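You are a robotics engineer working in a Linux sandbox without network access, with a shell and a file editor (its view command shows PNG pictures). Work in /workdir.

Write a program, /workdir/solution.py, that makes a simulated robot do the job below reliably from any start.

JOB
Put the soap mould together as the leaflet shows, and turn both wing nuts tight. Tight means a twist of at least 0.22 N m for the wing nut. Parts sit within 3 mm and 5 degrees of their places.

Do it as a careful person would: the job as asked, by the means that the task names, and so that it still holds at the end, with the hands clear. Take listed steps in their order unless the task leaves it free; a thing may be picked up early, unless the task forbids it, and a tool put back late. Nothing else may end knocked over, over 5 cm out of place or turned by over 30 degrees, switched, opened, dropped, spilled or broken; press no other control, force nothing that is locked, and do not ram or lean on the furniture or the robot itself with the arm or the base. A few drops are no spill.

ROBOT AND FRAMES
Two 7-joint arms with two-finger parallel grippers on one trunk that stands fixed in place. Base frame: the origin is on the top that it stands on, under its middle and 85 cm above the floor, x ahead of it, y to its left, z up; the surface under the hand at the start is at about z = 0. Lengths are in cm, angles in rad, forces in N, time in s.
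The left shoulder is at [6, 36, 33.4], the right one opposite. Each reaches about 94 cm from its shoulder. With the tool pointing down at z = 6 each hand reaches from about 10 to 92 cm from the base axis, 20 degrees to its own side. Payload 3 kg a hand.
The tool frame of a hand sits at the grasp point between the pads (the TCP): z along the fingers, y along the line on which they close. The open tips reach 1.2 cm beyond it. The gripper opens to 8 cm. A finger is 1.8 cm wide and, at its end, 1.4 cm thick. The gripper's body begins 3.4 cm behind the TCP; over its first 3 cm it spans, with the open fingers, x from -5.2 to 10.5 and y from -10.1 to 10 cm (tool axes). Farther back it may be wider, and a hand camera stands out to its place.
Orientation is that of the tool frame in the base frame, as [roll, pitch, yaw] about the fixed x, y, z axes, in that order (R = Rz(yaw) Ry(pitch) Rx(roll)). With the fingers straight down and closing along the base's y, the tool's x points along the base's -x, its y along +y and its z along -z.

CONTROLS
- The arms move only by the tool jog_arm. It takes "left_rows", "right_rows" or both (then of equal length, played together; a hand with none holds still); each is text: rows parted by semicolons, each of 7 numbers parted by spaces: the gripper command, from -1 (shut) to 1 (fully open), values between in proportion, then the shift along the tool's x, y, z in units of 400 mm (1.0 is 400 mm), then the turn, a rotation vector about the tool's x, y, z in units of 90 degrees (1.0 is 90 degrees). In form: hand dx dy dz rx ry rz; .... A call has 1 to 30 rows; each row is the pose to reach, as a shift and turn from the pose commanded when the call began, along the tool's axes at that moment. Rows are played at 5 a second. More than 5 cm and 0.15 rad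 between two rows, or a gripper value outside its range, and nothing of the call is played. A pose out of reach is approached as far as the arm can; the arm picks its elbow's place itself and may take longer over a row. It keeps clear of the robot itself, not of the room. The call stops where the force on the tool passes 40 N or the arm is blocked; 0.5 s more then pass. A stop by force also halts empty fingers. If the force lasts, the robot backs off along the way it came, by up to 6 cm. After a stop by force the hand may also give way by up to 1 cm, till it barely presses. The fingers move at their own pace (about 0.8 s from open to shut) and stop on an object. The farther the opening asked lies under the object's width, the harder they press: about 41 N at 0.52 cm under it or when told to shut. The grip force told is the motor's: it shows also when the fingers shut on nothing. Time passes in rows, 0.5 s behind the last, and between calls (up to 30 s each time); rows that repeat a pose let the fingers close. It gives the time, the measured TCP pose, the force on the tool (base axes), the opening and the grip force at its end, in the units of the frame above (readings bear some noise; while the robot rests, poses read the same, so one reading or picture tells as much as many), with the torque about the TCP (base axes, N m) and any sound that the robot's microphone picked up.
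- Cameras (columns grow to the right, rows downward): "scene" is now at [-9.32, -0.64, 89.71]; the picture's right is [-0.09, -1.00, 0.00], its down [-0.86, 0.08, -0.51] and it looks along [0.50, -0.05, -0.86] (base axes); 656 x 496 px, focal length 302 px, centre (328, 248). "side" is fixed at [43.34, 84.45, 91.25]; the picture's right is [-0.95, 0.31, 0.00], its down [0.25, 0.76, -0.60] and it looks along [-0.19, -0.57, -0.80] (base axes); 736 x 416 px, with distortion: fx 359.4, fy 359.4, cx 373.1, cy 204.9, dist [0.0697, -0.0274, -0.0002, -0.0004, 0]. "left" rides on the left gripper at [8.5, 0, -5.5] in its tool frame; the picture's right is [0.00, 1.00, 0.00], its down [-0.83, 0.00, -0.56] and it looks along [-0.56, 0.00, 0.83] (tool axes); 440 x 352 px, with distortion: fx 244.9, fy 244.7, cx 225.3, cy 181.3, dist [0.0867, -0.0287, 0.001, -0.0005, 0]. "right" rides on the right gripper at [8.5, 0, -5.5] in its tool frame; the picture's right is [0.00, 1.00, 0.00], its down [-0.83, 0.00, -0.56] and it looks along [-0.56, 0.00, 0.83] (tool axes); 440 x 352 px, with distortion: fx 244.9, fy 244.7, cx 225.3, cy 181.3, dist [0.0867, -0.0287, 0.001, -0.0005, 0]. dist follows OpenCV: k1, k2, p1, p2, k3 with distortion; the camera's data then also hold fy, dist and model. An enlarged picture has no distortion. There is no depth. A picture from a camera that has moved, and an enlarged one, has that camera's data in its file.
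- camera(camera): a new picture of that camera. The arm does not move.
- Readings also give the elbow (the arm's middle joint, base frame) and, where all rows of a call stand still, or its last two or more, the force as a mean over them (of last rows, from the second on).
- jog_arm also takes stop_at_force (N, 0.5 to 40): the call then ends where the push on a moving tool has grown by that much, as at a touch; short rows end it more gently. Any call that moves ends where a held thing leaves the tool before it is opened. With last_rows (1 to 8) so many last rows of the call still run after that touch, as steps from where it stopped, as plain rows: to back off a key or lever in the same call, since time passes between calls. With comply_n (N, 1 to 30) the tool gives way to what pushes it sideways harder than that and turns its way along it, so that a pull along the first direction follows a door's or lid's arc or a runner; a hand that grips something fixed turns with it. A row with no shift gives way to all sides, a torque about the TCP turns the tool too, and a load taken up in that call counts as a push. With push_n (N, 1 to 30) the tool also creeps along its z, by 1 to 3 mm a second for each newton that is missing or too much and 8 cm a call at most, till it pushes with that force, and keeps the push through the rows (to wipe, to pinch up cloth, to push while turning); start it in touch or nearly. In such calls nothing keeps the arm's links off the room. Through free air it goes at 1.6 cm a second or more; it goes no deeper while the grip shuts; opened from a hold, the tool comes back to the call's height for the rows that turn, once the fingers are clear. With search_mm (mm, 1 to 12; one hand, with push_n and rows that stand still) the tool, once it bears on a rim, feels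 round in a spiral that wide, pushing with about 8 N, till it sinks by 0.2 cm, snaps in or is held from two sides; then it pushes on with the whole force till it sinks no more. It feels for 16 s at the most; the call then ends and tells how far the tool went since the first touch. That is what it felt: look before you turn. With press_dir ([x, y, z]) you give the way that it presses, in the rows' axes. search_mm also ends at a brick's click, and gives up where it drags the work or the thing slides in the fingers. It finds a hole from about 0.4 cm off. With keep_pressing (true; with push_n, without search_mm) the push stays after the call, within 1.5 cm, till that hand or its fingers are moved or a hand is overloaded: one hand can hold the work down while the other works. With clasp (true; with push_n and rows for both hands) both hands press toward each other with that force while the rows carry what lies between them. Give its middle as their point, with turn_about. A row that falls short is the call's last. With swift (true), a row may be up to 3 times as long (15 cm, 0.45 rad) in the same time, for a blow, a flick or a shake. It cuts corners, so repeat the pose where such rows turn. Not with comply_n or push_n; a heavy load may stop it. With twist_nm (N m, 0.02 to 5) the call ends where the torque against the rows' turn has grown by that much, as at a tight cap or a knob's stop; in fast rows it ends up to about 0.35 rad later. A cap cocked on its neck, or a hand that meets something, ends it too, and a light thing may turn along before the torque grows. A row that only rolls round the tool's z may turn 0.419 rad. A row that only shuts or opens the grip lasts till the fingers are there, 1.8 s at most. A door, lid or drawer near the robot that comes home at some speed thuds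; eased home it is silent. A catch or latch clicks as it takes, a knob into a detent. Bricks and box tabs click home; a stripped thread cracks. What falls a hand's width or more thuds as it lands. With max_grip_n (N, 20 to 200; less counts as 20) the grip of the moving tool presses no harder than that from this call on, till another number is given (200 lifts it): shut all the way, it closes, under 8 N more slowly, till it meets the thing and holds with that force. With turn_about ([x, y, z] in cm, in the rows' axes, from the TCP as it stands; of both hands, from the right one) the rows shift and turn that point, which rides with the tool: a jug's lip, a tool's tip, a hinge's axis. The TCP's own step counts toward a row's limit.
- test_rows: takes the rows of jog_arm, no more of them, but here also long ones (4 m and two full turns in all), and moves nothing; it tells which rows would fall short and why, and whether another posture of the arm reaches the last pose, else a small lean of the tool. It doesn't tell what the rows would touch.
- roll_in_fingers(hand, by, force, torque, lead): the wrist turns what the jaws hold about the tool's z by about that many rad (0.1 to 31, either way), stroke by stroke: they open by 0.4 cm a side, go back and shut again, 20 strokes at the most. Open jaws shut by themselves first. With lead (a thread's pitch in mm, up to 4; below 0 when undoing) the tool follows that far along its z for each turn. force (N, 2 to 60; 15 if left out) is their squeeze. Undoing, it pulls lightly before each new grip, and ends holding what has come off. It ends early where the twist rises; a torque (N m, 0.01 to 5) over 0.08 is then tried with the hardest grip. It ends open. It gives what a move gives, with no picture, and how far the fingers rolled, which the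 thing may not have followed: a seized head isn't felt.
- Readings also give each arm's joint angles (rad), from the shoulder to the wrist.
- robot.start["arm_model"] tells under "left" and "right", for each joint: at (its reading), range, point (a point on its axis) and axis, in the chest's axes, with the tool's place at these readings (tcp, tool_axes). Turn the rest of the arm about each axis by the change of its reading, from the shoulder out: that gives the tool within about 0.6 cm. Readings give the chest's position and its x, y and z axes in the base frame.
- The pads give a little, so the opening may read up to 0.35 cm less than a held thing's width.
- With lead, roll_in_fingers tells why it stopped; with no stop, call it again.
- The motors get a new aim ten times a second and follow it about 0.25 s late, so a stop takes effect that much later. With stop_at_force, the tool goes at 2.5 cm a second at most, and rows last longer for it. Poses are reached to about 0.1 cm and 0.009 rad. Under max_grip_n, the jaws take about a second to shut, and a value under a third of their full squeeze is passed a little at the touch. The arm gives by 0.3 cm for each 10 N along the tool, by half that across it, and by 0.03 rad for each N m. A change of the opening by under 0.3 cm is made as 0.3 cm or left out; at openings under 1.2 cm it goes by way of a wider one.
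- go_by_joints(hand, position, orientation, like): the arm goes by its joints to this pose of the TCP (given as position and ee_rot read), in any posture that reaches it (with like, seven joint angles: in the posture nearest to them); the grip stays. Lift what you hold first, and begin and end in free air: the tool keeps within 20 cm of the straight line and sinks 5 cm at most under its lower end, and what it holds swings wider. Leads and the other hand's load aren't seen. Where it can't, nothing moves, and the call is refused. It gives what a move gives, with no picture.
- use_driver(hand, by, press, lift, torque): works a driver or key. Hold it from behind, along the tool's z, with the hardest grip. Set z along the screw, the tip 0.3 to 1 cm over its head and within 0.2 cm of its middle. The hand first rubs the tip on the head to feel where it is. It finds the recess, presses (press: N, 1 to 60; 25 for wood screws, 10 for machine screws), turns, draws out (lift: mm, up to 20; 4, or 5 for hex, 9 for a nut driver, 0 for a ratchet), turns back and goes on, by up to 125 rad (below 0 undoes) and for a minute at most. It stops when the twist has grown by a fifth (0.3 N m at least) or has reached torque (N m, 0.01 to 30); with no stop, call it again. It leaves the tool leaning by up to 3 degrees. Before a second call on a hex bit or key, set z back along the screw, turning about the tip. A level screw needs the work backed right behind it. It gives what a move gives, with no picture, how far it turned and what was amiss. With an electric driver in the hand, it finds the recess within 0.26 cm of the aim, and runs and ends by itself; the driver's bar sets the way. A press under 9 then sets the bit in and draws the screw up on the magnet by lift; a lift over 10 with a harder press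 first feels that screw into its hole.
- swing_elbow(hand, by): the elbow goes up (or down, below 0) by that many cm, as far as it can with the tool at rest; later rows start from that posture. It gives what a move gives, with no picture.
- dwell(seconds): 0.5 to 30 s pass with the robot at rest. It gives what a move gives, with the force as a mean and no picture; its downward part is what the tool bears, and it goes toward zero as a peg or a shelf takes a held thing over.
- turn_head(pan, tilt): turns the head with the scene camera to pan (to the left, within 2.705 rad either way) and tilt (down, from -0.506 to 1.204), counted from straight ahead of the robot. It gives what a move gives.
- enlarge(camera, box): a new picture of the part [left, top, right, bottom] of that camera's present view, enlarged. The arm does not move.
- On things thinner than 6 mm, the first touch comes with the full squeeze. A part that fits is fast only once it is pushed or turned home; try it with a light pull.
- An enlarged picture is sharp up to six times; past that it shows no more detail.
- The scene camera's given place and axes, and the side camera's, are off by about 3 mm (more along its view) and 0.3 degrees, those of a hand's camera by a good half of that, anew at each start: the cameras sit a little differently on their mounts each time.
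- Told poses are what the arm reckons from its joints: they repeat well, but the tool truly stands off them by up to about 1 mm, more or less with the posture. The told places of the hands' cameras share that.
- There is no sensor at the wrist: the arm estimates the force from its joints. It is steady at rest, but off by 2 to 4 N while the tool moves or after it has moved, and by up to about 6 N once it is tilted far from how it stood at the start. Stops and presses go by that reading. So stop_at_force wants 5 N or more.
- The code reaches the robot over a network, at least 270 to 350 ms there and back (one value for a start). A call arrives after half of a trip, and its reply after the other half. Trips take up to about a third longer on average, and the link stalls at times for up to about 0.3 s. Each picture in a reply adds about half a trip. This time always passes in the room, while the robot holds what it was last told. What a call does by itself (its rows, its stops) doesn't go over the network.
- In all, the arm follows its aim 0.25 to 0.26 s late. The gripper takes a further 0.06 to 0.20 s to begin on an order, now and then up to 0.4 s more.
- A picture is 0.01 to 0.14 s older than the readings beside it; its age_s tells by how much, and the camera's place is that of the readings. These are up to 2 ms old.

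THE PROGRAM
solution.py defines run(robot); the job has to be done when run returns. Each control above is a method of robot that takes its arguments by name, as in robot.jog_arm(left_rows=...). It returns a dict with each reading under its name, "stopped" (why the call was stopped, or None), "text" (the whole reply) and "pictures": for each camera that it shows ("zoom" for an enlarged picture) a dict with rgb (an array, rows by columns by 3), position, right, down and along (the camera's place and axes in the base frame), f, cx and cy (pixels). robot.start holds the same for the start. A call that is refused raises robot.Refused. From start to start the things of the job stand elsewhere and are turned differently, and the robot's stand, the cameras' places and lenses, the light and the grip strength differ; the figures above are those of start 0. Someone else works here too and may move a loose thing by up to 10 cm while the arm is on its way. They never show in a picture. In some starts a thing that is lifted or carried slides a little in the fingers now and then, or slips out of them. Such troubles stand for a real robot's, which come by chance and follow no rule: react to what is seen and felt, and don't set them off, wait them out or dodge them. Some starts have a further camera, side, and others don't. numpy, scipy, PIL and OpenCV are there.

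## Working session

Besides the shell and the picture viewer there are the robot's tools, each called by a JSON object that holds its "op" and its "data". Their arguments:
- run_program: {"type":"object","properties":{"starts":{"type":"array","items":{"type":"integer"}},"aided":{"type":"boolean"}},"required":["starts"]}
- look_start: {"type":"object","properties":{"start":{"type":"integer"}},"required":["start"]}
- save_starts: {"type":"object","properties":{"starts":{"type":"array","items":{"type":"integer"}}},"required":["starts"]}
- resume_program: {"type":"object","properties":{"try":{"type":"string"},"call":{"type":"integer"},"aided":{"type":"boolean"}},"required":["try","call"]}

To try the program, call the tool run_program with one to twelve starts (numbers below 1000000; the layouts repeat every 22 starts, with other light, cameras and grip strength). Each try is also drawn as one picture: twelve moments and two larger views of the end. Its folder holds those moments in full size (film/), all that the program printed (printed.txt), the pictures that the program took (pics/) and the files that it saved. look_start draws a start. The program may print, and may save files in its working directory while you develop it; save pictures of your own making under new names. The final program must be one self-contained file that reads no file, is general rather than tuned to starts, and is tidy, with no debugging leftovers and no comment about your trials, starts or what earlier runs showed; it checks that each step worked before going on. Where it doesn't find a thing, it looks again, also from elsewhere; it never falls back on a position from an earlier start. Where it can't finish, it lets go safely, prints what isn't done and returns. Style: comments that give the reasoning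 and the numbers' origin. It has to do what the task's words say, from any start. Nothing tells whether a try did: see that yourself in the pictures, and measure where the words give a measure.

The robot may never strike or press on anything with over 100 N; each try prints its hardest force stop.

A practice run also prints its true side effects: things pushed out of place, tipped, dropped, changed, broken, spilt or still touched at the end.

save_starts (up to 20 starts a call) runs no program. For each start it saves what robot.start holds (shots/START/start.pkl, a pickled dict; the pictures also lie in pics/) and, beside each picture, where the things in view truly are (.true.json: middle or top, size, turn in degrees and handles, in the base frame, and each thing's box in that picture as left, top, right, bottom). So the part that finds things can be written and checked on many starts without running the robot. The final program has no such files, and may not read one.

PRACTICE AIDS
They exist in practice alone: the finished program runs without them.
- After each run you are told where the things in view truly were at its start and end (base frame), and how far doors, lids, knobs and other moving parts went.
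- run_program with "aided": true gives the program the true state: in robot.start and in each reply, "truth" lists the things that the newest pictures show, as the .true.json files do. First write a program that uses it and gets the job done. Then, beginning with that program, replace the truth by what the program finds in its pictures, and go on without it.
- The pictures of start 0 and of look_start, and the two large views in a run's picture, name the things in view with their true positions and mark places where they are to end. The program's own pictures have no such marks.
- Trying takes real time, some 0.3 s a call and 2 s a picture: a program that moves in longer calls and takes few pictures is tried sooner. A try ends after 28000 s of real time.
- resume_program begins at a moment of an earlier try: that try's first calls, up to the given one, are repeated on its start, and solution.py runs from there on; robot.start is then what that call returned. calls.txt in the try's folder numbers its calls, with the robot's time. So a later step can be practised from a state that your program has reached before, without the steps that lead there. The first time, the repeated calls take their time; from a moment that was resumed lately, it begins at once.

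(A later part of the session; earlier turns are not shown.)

```bash
cd /workdir && cat dev/src/80_job*
```

```text
# ----------------------------------------------------------------------------
# The job
# ----------------------------------------------------------------------------

QUARTER = turn(Z, 90 * DEG)
# The leaflet's steps: each part's kind and its seat in the frame of the mould. A nut goes as
# far as the start of its thread; a block's lip points at the middle.
LEAFLET = ([("side", shift(x, 0, GROOVE_FLOOR) @ QUARTER) for x in (SIDE_X, -SIDE_X)]
           + [("long divider", shift(0, 0, GROOVE_FLOOR) @ QUARTER)]
           + [("end", shift(0, y, BASE_TOP)) for y in (END_Y, -END_Y)]
           + [("cross divider", shift(0, y, BASE_TOP)) for y in (0, CELL_Y, -CELL_Y)]
           + [("clamp block", shift(0, way * STUD_Y, BASE_TOP) @ turn(Z, -way * 90 * DEG)) for way in (1, -1)]
           + [("wing nut", shift(0, y, THREAD_TOP)) for y in (STUD_Y, -STUD_Y)])
KIT = collections.Counter(kind for kind, _ in LEAFLET)
# Places for the camera that between them look behind everything on the bench.
OUTLOOKS = [(31, -3, 50), (28, -20, 42), (30, 16, 42), (42, -6, 42)]


class Job:
    def __init__(self, robot):
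        readings, self.bench = dict(robot.start), Bench()
        self.left, self.right = (Arm(robot, side, readings, self.bench) for side in ("left", "right"))
        self.left.other, self.right.other = self.right, self.left

    @property
    def arms(self):
        """Both arms, the one that is over the bench first."""
        return sorted((self.left, self.right), key=lambda arm: abs(arm.pose[1, 3]))

    def loose(self, kind):
        return [part for part in self.bench.parts if part.kind == kind and part.seat is None]

    def missing(self, kind):
        return KIT[kind] - sum(part.kind == kind for part in self.bench.parts)

    # Finding things

    def survey(self):
        """Finds the base, measures both cameras on it and finds the parts."""
        bench = self.bench
        for arm in self.arms:
            arm.line(shift(-8, 0, max(4, 38 - arm.aim[2, 3])) @ arm.aim)
        for eye in OUTLOOKS:
            overlook(self.left, eye)
            picture = mosaic(self.left)
            frame, support = find_base(picture)
            if support > 0.45:
                break
        else:
            raise Setback("the base is nowhere to be seen")
        bench.frame = frame
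        bench.parts = [Part(kind, frame @ slot) for kind, slot in SLOTS]
        calibrate(self.left, [picture])
        picture.wood = self.left.wood
        for part, (_, slot) in zip(bench.parts, SLOTS):
            part.pose = bench.frame @ slot
        play = (0.3, 0.05, 0.02, 0.02, 0.005, 0.005)  # a board can slide along its slot and lean a little
        bench.parts = [part for part in bench.parts
                       if verify(part.kind, part.pose, [picture], bench.hiders((part,)), play, 0.3)[1] > 0.37]
        self.search(picture)
        calibrate(self.right)

    def search(self, picture):
        """Looks closely at whatever in a wide picture may be a missing part."""
        bench = self.bench
        guesses = {kind: [Part(kind, where) for where, score in sightings(kind, picture, bench) if score > 0.35]
                   for kind in KIT if self.missing(kind)}
        likely = {kind: parts[:self.missing(kind)] for kind, parts in guesses.items()}
        bench.parts += sum(likely.values(), [])  # to keep the hand off them meanwhile
        for kind, parts in guesses.items():
            for part in parts[:len(likely[kind]) + 2]:
                if part in bench.parts or self.missing(kind):
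                    self.confirm(part)

    def confirm(self, part):
        """Keeps a part among the known ones only if close pictures show it near its pose."""
        bench = self.bench
        edgewise = carry(part.pose, [(x, 0, z) for x in (-12, 0, 12) for z in (-20, 25)]) if part.is_board else ()
        calibrated = [arm for arm in self.arms if arm.wood is not None]
        pictures = close_ups(calibrated, part.middle, part.shape.size / 2, edgewise)
        if part in bench.parts:
            bench.parts.remove(part)
        if pictures:
            where, support = recognise(part.kind, pictures, part.middle, bench)
            if support > 0.48:
                part.pose, part.seat, part.tight = at_rest(bench, part, where), None, False
                bench.parts.append(part)

    def find(self, kind, seat):
        """Looks until no part of a kind is missing: in the seat, which it may have slipped into, then all over."""
        if self.missing(kind):
            self.confirm(Part(kind, self.bench.frame @ seat))
        for eye in OUTLOOKS:
            if self.missing(kind):
                overlook(self.left, eye)
                self.search(mosaic(self.left))
        if not self.loose(kind):
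            raise Stuck(f"no {kind} is to be seen")

    # Putting together

    def move(self, plan):
        """Takes a part to another place on the floor, and looks how it has come to rest."""
        take(plan)
        set_down(plan.arm, plan.target)
        self.confirm(plan.part)

    def draw_out(self, plan):
        """Drags a part toward the open, and looks whether it has come along."""
        before = plan.part.middle
        drag(plan)
        self.confirm(plan.part)
        if np.linalg.norm(plan.part.middle - before) < 1:
            raise Setback(f"the {plan.part.kind} did not come along with the fingers")

    def fit_next(self, kind, seat):
        """One move toward a step of the leaflet: the plainest that is open."""
        self.left.errand = self.right.errand = None
        for part in self.loose(kind):
            if kind == "wing nut" and np.abs(part.pose[2, [0, 2]]).max() < np.sin(NUT_ROLL / 2):
                self.confirm(part)  # it lay with level wings when it was seen, and may have rolled since
        self.find(kind, seat)
        parts, arms = self.loose(kind), self.arms
        for part, (_, target) in itertools.product(parts, seat_poses(self.bench, kind, seat)):
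            if in_place(part, target):
                part.seat = inv(self.bench.frame) @ target
                return
        plan = cheapest(plan_fit(arms, part, seat) for part in parts)
        if not parts[0].is_board and (plan is None or plan.cost > AWKWARD):
            detour = cheapest(plan_detour(arms, part, seat) for part in parts)
            if detour and detour is cheapest([plan, detour]):
                return self.move(detour)
        if plan:
            take(plan)
            return put_in(plan.arm, plan.target)
        for part in parts:
            if kind != "wing nut" and (plans := plan_handover(arms, part, seat)):
                hand_over(*plans)
                return put_in(plans[1].arm, plans[1].target)
        if plan := cheapest(plan_rescue(arms, part, seat) for part in parts if not part.is_board):
            return self.move(plan)
        # Only what lies on the floor can be dragged, not what has come to lie on the mould.
        if plan := cheapest(plan_drag(arms, part) for part in parts if part.middle[2] < 4.5):
            return self.draw_out(plan)
        for part in parts:
            self.confirm(part)
        raise Stuck(f"no hand gets at the {kind}")

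    def free_hands(self):
        """Gets both hands empty and into free air. Returns the parts that they held."""
        held = [arm.held for arm in self.arms if arm.held]
        for arm in self.arms:
            if arm.held:
                with contextlib.suppress(Lost):
                    check_grip(arm)
                    put_back(arm)
            if arm.opening == 0:
                arm.grip(opening_for(arm.width))
            if arm.pose[2, 3] < 15:
                arm.line(arm.above(arm.aim, 4))
        return held

    def recover(self, setback):
        """Notes where a move went wrong, so that the next plan is another, and looks for what has gone astray."""
        print(f"Setback: {setback}")
        lost = [setback.part] if isinstance(setback, Lost) else []
        for arm in self.arms:
            if isinstance(setback, Stuck):
                arm.mishaps.clear()  # with no other way known, those that were ruled out get another chance
            elif arm.errand is not None:
                arm.mishaps.append((arm.errand, GOT_AWAY if lost or "left the tool" in str(setback) else HELD_UP))
            arm.errand = None
        for part in lost + self.free_hands():
            self.confirm(part)

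    def fitted(self, kind, seat):
        """The part of that kind that is in a seat, if one is."""
        return next((part for part in self.bench.seated() if part.kind == kind and gap(part.seat, seat)[0] < 1), None)

    def is_done(self, kind, seat):
        part = self.fitted(kind, seat)
        return part is not None and (kind != "wing nut" or part.tight)

    def steps_left(self):
        return [kind for kind, seat in LEAFLET if not self.is_done(kind, seat)]

    def assemble(self):
        for kind, seat in LEAFLET:
            # A lying nut takes up to six moves, and more if it falls. Three looks that bring up no way on are enough.
            patience = 24
            while not self.is_done(kind, seat):
                part = self.fitted(kind, seat)
                if patience <= 0:
                    raise Setback(f"the {kind} is not {'tight' if part else 'in'}")
                patience -= 1
                try:
                    if part:
                        tighten(self.arms, part)
                    else:
                        self.fit_next(kind, seat)
                except Setback as setback:
                    patience -= 7 if isinstance(setback, Stuck) else 0
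                    self.recover(setback)

    def inspect(self):
        """A last look at the whole mould, and a closer one where a part does not show clearly in its seat."""
        bench = self.bench

        def look(point, radius):
            pictures = close_ups(self.arms, point, radius) or []
            for picture in pictures:
                picture.camera = bench.frame @ inv(see_mould(bench, picture)) @ picture.camera
            return pictures

        def shows(part, pictures):
            fits = [verify(part.kind, part.pose, [picture], bench.hiders((part,)), (0.1,) * 3 + (0.02,) * 3, 0.25)
                    for picture in pictures]
            return any(support > 0.4 and gap(where, part.pose)[0] < 0.3 for where, support in fits)

        whole = look(carry(bench.frame, MOULD_TOP * Z), 13)
        for part in bench.seated():
            if not (shows(part, whole) or shows(part, look(part.middle, 7))):
                part.seat = None
                raise Setback(f"a {part.kind} does not show in its seat")


def run(robot):
    job = Job(robot)
    try:
        job.survey()
        job.assemble()
        job.inspect()
        print("The mould is together and both wing nuts are tight.")
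    except Exception as reason:  # whatever the trouble is, the hands still have to let go and get clear
        print(f"Not done: {reason}. Steps left: {', '.join(job.steps_left()) or 'none known'}.")
        job.free_hands()
    for arm in job.arms:
        with contextlib.suppress(Setback):
            arm.park()
```

```bash
cd /workdir && cat dev/src/00_head* dev/src/10_geo* dev/src/20_shapes* dev/src/25_bench*
```

```text
"""Puts the soap mould together as its leaflet shows, and turns both wing nuts tight.

The leaflet's order: two sides, the long divider, two ends, three cross dividers, two clamp
blocks, two wing nuts.

All is measured with the hands' cameras, by laying the edges of known shapes on those in enlarged
pictures: first the base, then each part before it is taken, in the fingers, and in its seat.
A part that no hand can bring straight in is stood up on the floor or handed to the other arm;
one that lies in a tight corner is first lifted or drawn out into the open. A check that fails
raises a Setback: the hands are emptied, the part is looked for, and the step is planned anew.
"""

import collections
import contextlib
import functools
import itertools
import random

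import cv2
import numpy as np
from scipy.spatial.transform import Rotation


# ----------------------------------------------------------------------------
# Poses: 4 x 4 matrices, lengths in cm
# ----------------------------------------------------------------------------

X, Y, Z = np.eye(3)
DEG = np.pi / 180


def pose(position=(0, 0, 0), axes=np.eye(3)):
    matrix = np.eye(4)
    matrix[:3, :3], matrix[:3, 3] = axes, position
    return matrix


def shift(x=0.0, y=0.0, z=0.0):
    return pose((x, y, z))


def turn(axis, angle=1.0):
    return pose(axes=cv2.Rodrigues(np.asarray(axis, float) * angle)[0])


def inv(matrix):
    return pose(-matrix[:3, :3].T @ matrix[:3, 3], matrix[:3, :3].T)


def carry(matrix, points):
    """The points as they lie once `matrix` has moved them."""
    return np.asarray(points, float) @ matrix[:3, :3].T + matrix[:3, 3]


def unit(vectors):
    return vectors / np.maximum(np.linalg.norm(vectors, axis=-1, keepdims=True), 1e-9)


def cross(a, b):
    """The same as np.cross, but several times as fast on small arrays."""
    return a[..., [1, 2, 0]] * b[..., [2, 0, 1]] - a[..., [2, 0, 1]] * b[..., [1, 2, 0]]


def step_of(matrix):
    """A pose as six numbers: its shift and its rotation vector."""
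    return np.r_[matrix[:3, 3], Rotation.from_matrix(matrix[:3, :3]).as_rotvec()]


def from_step(step):
    return pose(step[:3], cv2.Rodrigues(np.asarray(step[3:], float))[0])


def gap(a, b):
    """Distance and angle between two poses."""
    step = step_of(inv(a) @ b)
    return np.linalg.norm(step[:3]), np.linalg.norm(step[3:])


def between(a, b, share):
    return a @ from_step(step_of(inv(a) @ b) * share)


def lifted(matrix, height):
    return shift(z=height) @ matrix


def tool_pose(position, closing, pointing):
    """The tool with its fingers along `pointing`, closing along `closing`."""
    y, z = unit(np.asarray(closing, float)), unit(np.asarray(pointing, float))
    return pose(position, np.c_[np.cross(y, z), y, z])


def from_above(position, yaw, tilt=0.0):
    """The tool pointing down. At no yaw its camera is on the robot's side; tilt raises the camera."""
    return pose(position) @ turn(Z, yaw) @ turn(Y, np.pi + tilt)


def yaw_of(matrix):
    return np.arctan2(matrix[1, 0], matrix[0, 0])


# ----------------------------------------------------------------------------
# Shapes
# ----------------------------------------------------------------------------

def box(xs, ys, zs):
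    """A box, as the matrix that maps the cube from -1 to 1 onto it."""
    low, high = np.array([sorted(xs), sorted(ys), sorted(zs)], float).T
    return pose((low + high) / 2, np.diag((high - low) / 2))


def post(x, y, radius, height):
    """Four boxes that make an eight-sided post round a cylinder."""
    arm = box((-radius, radius), (-0.42 * radius, 0.42 * radius), (0, height))
    return [shift(x, y) @ turn(Z, k * np.pi / 4) @ arm for k in range(4)]


def clearance(moving, fixed, far=4.0, singly=False):
    """For each set of boxes in `moving`, its least gap to the boxes `fixed` (or to each singly), at most `far`.

    Two boxes are apart by at least the widest gap along a face's normal or across
    two of their edges (the separating axis theorem).
    """
    boxes = moving.reshape(-1, 4, 4)
    gaps = np.full((len(boxes), len(fixed) if singly else 1), float(far))
    for first in range(0, len(boxes), 1000):  # in lots, to spare memory
        lot = boxes[first:first + 1000]
        spans = [np.abs(each[:, :3, :3]).sum(2) for each in (lot, fixed)]
        rough = np.abs(lot[:, None, :3, 3] - fixed[:, :3, 3]) - spans[0][:, None] - spans[1]
        mine, theirs = np.nonzero((rough < far).all(2))
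        a, b = (each[:, :3, :3].transpose(0, 2, 1) for each in (lot[mine], fixed[theirs]))
        across = cross(unit(a)[:, :, None], unit(b)[:, None]).reshape(-1, 9, 3) + 1e-6 * Z
        ways = unit(np.concatenate([a, b, across], 1))
        offset = (lot[mine, :3, 3] - fixed[theirs, :3, 3])[..., None]
        extent = np.abs(ways @ np.concatenate([a, b], 1).transpose(0, 2, 1)).sum(2)
        np.minimum.at(gaps, (first + mine, theirs * singly), (np.abs(ways @ offset)[..., 0] - extent).max(1))
    gaps = gaps.reshape(*moving.shape[:-2], gaps.shape[1]).min(-2)
    return gaps if singly else gaps.min(-1)


def prism(outline, axis, low, high):
    """A convex outline drawn out along an axis, as the corners of its two ends."""
    return np.array([np.insert(np.array(outline, float), axis, end, axis=1) for end in (low, high)])


def slab(xs, ys, zs):
    return prism([(xs[0], ys[0]), (xs[1], ys[0]), (xs[1], ys[1]), (xs[0], ys[1])], 2, *zs)


def rod(radius, low, high, y=0.0):
    angles = np.arange(24) * np.pi / 12
    return prism(np.c_[radius * np.cos(angles), y + radius * np.sin(angles)], 2, low, high)


def spread(length, spacing):
    """Shares of a length, about `spacing` apart and clear of its ends."""
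    count = max(1, round(length / spacing))
    return (np.arange(count) + 0.5) / count


class Shape:
    """A thing made of convex prisms, with points sown along its edges and over its faces."""

    def __init__(self, prisms, spacing, holes=(), boxes=None):
        self.prisms = prisms
        self.corners = np.concatenate([each.reshape(-1, 3) for each in prisms])
        self.low, self.high = self.corners.min(0), self.corners.max(0)
        self.middle = (self.low + self.high) / 2
        self.size = np.linalg.norm(self.high - self.low)
        self.boxes = np.array([box(*zip(self.low, self.high))] if boxes is None else boxes)
        planes = [self._planes(each) for each in prisms]
        self.planes = np.concatenate(planes)
        self.firsts = np.cumsum([0] + [len(each) for each in planes[:-1]])

        edges = np.concatenate([self._edges(each, spacing) for each in prisms])
        points, ways, faces, smooth = edges[:, :3], edges[:, 3:6], edges[:, 6:9], edges[:, 12] > 0
        # Where prisms join flush there is no edge: the material fills half the way round, or all.
        angles = (np.arange(24)[:, None, None] + 0.5) * np.pi / 12
        ring = points + 0.02 * (np.cos(angles) * faces + np.sin(angles) * np.cross(ways, faces))
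        filled = sum(self.holds(each).astype(int) for each in ring)
        keep = np.where(smooth, filled < 14, (np.abs(filled - 12) > 1) & (filled < 23))
        edges[filled > 13, 6:12] = 0  # a hollow edge is never an outline
        rims = [self._edges(each, spacing) for each in holes]
        rims = [np.c_[rim[:, :6], np.zeros((len(rim), 7))][rim[:, 12] == 0] for rim in rims]
        edges = np.concatenate([edges[keep]] + rims)
        self.points, self.ways, self.smooth = edges[:, :3], edges[:, 3:6], edges[:, 12] > 0
        self.faces = edges[:, 6:12].reshape(-1, 2, 3)

        spots = np.concatenate([self._spots(each, plane, 2 * spacing) for each, plane in zip(prisms, planes)])
        self.spots = spots[~self.holds(spots)]

    @staticmethod
    def _planes(corners):
        """Outward normals and offsets: first of the sides, then of the two ends."""
        axis = unit(corners[1, 0] - corners[0, 0])
        normals = np.r_[unit(np.cross(np.roll(corners[0], -1, 0) - corners[0], axis)), [-axis, axis]]
        anchors = np.r_[corners[0], corners[:, 0]]
        normals *= np.sign(((anchors - corners.mean((0, 1))) * normals).sum(1))[:, None]
        return np.c_[normals, -(normals * anchors).sum(1)]

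    @classmethod
    def _edges(cls, corners, spacing):
        """Rows of: point, way, the normals of the two faces, whether it only stands for a curve."""
        normals, count = cls._planes(corners)[:, :3], corners.shape[1]
        lines = [(corners[0, k], corners[1, k], k, (k - 1) % count, count > 12) for k in range(count)]
        lines += [(corners[end, k], corners[end, (k + 1) % count], k, count + end, False)
                  for k in range(count) for end in (0, 1)]
        return np.array([np.r_[a + share * (b - a), unit(b - a), normals[one], normals[other], smooth]
                         for a, b, one, other, smooth in lines if count > 12 or np.linalg.norm(b - a) > 0.3
                         for share in spread(np.linalg.norm(b - a), spacing)])

    @staticmethod
    def _spots(corners, planes, spacing):
        """Points just off the faces."""
        count = corners.shape[1]
        spots = [end.mean(0) + share * (corner - end.mean(0)) + 0.01 * plane[:3]
                 for end, plane in zip(corners, planes[count:])
                 for corner in end[::1 + count // 8] for share in (0.3, 0.65)]
        for k in range(0, count, 1 + count // 12):
            along, up = corners[0, (k + 1) % count] - corners[0, k], corners[1, k] - corners[0, k]
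            spots += [corners[0, k] + a * along + b * up + 0.01 * planes[k, :3]
                      for a in spread(np.linalg.norm(along), spacing) for b in spread(np.linalg.norm(up), spacing)]
        return np.array(spots)

    def holds(self, points):
        depth = points @ self.planes[:, :3].T + self.planes[:, 3]
        return (np.maximum.reduceat(depth, self.firsts, axis=-1) < 0).any(-1)

    def hides(self, points, eye):
        """Which points the shape hides from an eye, all in its own frame."""
        points = points + 0.03 * unit(eye - points)
        start = points @ self.planes[:, :3].T + self.planes[:, 3]
        rate = (eye - points) @ self.planes[:, :3].T + 1e-12
        share = -start / rate
        enter = np.maximum.reduceat(np.where(rate < 0, share, 0), self.firsts, axis=-1)
        leave = np.minimum.reduceat(np.where(rate > 0, share, 1), self.firsts, axis=-1)
        return (np.maximum(enter, 0) < np.minimum(leave, 1)).any(-1)


def board(length, thickness, height, notches, upward):
    """A board standing on z = 0 along x; `notches` gives the middle and width of each."""
    depth, bevel = 2.25, 0.2
    stops = [-length / 2] + [x + side * width / 2 for x, width in notches for side in (-1, 1)] + [length / 2]
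    outlines = [[(-length / 2, 0), (length / 2, 0), (length / 2, height - depth), (-length / 2, height - depth)]]
    for left, right in zip(stops[::2], stops[1::2]):
        outlines.append(
            [(left, height - depth), (right, height - depth)]
            + ([(right, height - bevel), (right - bevel, height)] if right < stops[-1] else [(right, height)])
            + ([(left + bevel, height), (left, height - bevel)] if left > stops[0] else [(left, height)]))
    return Shape([prism([(x, z if upward else height - z) for x, z in outline], 1, -thickness / 2, thickness / 2)
                  for outline in outlines], 0.5)


# The kit, as measured in enlarged pictures. Every part stands on z = 0 as it does in the mould.
THIN, THICK = 0.52, 1.32  # widths of the notches and grooves: 0.12 over the boards
BOARD_TOP, GROOVE_FLOOR, BASE_TOP, MOULD_TOP = 0.9, 2.1, 2.7, 7.1
SIDE_X, END_Y, CELL_Y, STUD_Y = 5.8, 8.9, 4.25, 11.45
STUD_TOP, THREAD_TOP, BLOCK_TOP = 9.6, 8.7, 8.1

CELL_NOTCHES = [(-CELL_Y, THIN), (0, THIN), (CELL_Y, THIN)]
NUT_ROLL = 16 * DEG  # a lying nut rolls this far, till the tip of one wing is down
WING = np.array([(0.74, 0.25), (1.87, 0.7), (2.07, 1.9), (1.42, 2.07), (0.7, 1.23)])
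SHAPES = {
    "side": board(21, 1.2, 5, [(-END_Y, THICK), *CELL_NOTCHES, (END_Y, THICK)], True),
    "long divider": board(16.3, 0.4, 5, CELL_NOTCHES, True),
    "end": board(15, 1.2, 4.4, [(-SIDE_X, THICK), (SIDE_X, THICK)], False),
    "cross divider": board(15, 0.4, 4.4, [(-SIDE_X, THICK), (0, THIN), (SIDE_X, THICK)], False),
    "clamp block": Shape([slab((-1.8, 1.8), (-1.3, 1.3), (0, 5.4)), slab((1.8, 3.1), (-1.3, 1.3), (4.4, 5.4))],
                         0.3, holes=[rod(0.39, 0, 5.4)],
                         boxes=[box((-1.8, 1.8), (-1.3, 1.3), (0, 5.4)), box((1.8, 3.1), (-1.3, 1.3), (4.4, 5.4))]),
    "wing nut": Shape([rod(0.8, 0, 1.2), prism(WING, 1, -0.16, 0.16), prism(WING * (-1, 1), 1, -0.16, 0.16)],
                      0.17, holes=[rod(0.35, 0, 1.2)],
                      boxes=[box((-0.8, 0.8), (-0.8, 0.8), (0, 1.2)), box((-1.9, 1.9), (-0.16, 0.16), (0.4, 1.5))]
                      + [box((way * 1.15, way * 2.07), (-0.16, 0.16), (0.7, 2.07)) for way in (1, -1)]),
}


def base_shape():
    """The base with its grooves and studs. Its frame, on the table under the base's middle with
    y through the studs and x away from the robot, is the frame of the mould."""
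    strips = [(-8, -SIDE_X - THICK / 2, 0), (-SIDE_X - THICK / 2, -SIDE_X + THICK / 2, 10.56),
              (-SIDE_X + THICK / 2, -THIN / 2, 0)]
    strips += [(-THIN / 2, THIN / 2, 8.21)] + [(-high, -low, groove) for low, high, groove in strips]
    prisms = [slab((-8, 8), (-13.4, 13.4), (BOARD_TOP, GROOVE_FLOOR))]
    for low, high, groove in strips:
        prisms += [slab((low, high), ys, (GROOVE_FLOOR, BASE_TOP))
                   for ys in ([(-13.4, -groove), (groove, 13.4)] if groove else [(-13.4, 13.4)])]
    prisms += [rod(0.3, BASE_TOP, STUD_TOP, y) for y in (-STUD_Y, STUD_Y)]
    studs = [box((-0.3, 0.3), (y - 0.3, y + 0.3), (BASE_TOP, STUD_TOP)) for y in (-STUD_Y, STUD_Y)]
    return Shape(prisms, 0.6, boxes=[box((-8, 8), (-13.4, 13.4), (0, BASE_TOP))] + studs)


BASE = base_shape()


# ----------------------------------------------------------------------------
# What takes up room
# ----------------------------------------------------------------------------

# In the frame of the mould: the board that the base is cleated to, and the bars of its two racks.
BOARD = box((-16.7, 9.8), (-30.2, 27.8), (0, BOARD_TOP))
FIXTURE = np.array(
    [BOARD, box((-9.1, 9.1), (-9.2, 9.2), (0, 2.3)), box((-4.8, 4.8), (-14.5, 14.5), (0, 2.3))]
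    + [box((x - 0.7, x + 0.7), (16.2, 27.2), (0, 2.4)) for x in (-9.95, 3.05)]
    + [box((x - 0.7, x + 0.7), (-29.8, -15.2), (0, 2.4)) for x in (-4.6, 1.7)])
# The slots of the racks, where the boards are kept standing.
SLOTS = [(kind, shift(x, y, 1.2)) for x, slots in (
    (-3.42, [("side", 17.73), ("long divider", 21.66), ("side", 25.58)]),
    (-1.44, [("end", -16.89), ("end", -20.19), ("cross divider", -23.11), ("cross divider", -25.81),
             ("cross divider", -28.52)])) for kind, y in slots]
# What stands round the board, each with about 0.5 cm to spare.
SURROUNDINGS = np.array([
    box((-4.8, 7.5), (-47, -35.6), (0, 17.1)), box((-3.1, 5.7), (-47, -36.6), (0, 21.7)),  # flaker
    box((-12.5, -4), (-45, -39.4), (0, 16)), box((-7, -4), (-45, -37.5), (0, 5.5)),  # its crank and its drawer
    box((-5, 7.5), (-47, -34.5), (0, 0.8)),  # its foot
    shift(0.4) @ turn(Y, 27 * DEG) @ box((0, 15), (28, 75), (0, 31.5)), box((13.5, 40), (28, 75), (0, 32)),  # leaflet
    box((13, 22), (13.5, 21.7), (0, 24.5)), box((10.9, 13), (14.5, 19.5), (14.5, 24.5)),  # spray bottle and its nozzle
    box((18.5, 40), (-8, 28), (0, 26.5)),  # pressure sprayer
    box((11.8, 16.5), (-22, -10), (0, 5.6)),  # batteries
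    box((19, 40), (-47, 28), (0, 8)), box((-25, 1), (38, 75), (0, 8)),  # trays and other small things
    box((30, 40), (-90, 90), (0, 70))])  # wall
# The air over the mould's cells and over the racks. What slips from the fingers there may fall out of their reach.
PITS = np.array([box((-6, 6), (-8.5, 8.5), (0, 99)),
                 box((-4, 40), (-60, -16.7), (0, 99)), box((-9.2, 40), (17.7, 60), (0, 99))])
# In the robot's frame: the table, and the foot, the plate and the tube of the mast.
STAND = np.array([box((-20, 80), (-100, 100), (-9, 0)), *post(0, 0, 5.4, 8), box((-14, 7.8), (-3.2, 3.2), (8, 11.5)),
                  shift(z=10) @ turn(Y, -12 * DEG) @ box((-8, 3.5), (-3.5, 3.5), (0, 90))])
OPEN_AIR = np.array([30.0, 0, 30])  # between the arms and over the board: room to turn the hand

# The hand in the tool's frame: body, cable box, camera and its stalk, wrist.
CAMERA = pose((8.5, 0, -5.5), unit(np.array([(0, 1, 0), (-0.83, 0, -0.56), (-0.56, 0, 0.83)])).T)
HAND = [box((-2.3, 2.3), (-10.3, 10.3), (-11, -3.3)), box((-5.5, -2), (-2.1, 2.1), (-8.3, -4)),
        CAMERA @ box((-2.2, 2.2), (-1.75, 1.75), (-2.5, 0.4)), box((2, 8), (-1.5, 1.5), (-10.5, -6.5)),
        box((-3, 3), (-9.5, 9.5), (-17, -11)), box((-5, 5), (-5, 5), (-29, -11))]
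# A finger, from its pad outward. Behind the pad its back slopes out by 0.75 cm for each cm.
FINGER = np.array([box((-0.9, 0.9), (0, 1.4), (-2, 1.2)), box((-1.1, 1.1), (0, 2.7), (-3.3, -2)),
                   pose((0, 1.3, -1.2), [(1, 0, 0), (0, 0.7, -0.6), (0, 0, 0.8)])])


def hand_boxes(opening):
    """The six boxes of the fingers, then those of the rest of the hand."""
    finger = shift(y=opening / 2) @ FINGER
    return np.concatenate([finger, turn(Z, np.pi) @ finger, HAND])


@functools.cache
def assembly(seats):
    """The base with boards in their seats as one shape. Each seat is a kind and six numbers."""
    return Shape(BASE.prisms + [carry(from_step(np.array(seat)), each) for kind, *seat in seats
                                for each in SHAPES[kind].prisms], 0.6)


class Part:
    """One part of the kit and where it was last known to be."""

    def __init__(self, kind, where):
        self.kind, self.shape, self.pose = kind, SHAPES[kind], where
        self.is_board = self.shape.size > 10
        self.visited = []  # the poses it has been taken from
        self.seat = None  # its place in the mould, once it is there
        self.tight = False

    @property
    def boxes(self):
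        return self.pose @ self.shape.boxes

    @property
    def middle(self):
        return carry(self.pose, self.shape.middle)


class Bench:
    """The mould's frame and the parts found so far."""

    def __init__(self):
        self.frame = None
        self.parts = []
        self.stand = STAND

    def boxes(self, without=()):
        if self.frame is None:
            # Until the base is found, keep above everything that could stand on the table.
            return np.concatenate([self.stand, [box((10, 80), (-75, 75), (0, 27))]])
        return np.concatenate([self.stand, self.frame @ np.concatenate([FIXTURE, SURROUNDINGS, BASE.boxes])]
                              + [part.boxes for part in self.parts if part not in without])

    def hiders(self, without=()):
        return [(BASE, self.frame)] + [(part.shape, part.pose) for part in self.parts if part not in without]

    def seated(self):
        return [part for part in self.parts if part.seat is not None]

    def floor(self, points):
        """Height of the board or the table at some points."""
        inside = np.abs(carry(np.linalg.inv(self.frame @ BOARD), points)[..., :2]).max(-1) < 1
        return np.where(inside, BOARD_TOP, 0.0)

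    def laid(self, shape, where):
        """A pose, raised or lowered till a thing of that shape touches the floor."""
        corners = carry(where, shape.corners)
        return lifted(where, (self.floor(corners) - corners[:, 2]).max())
```

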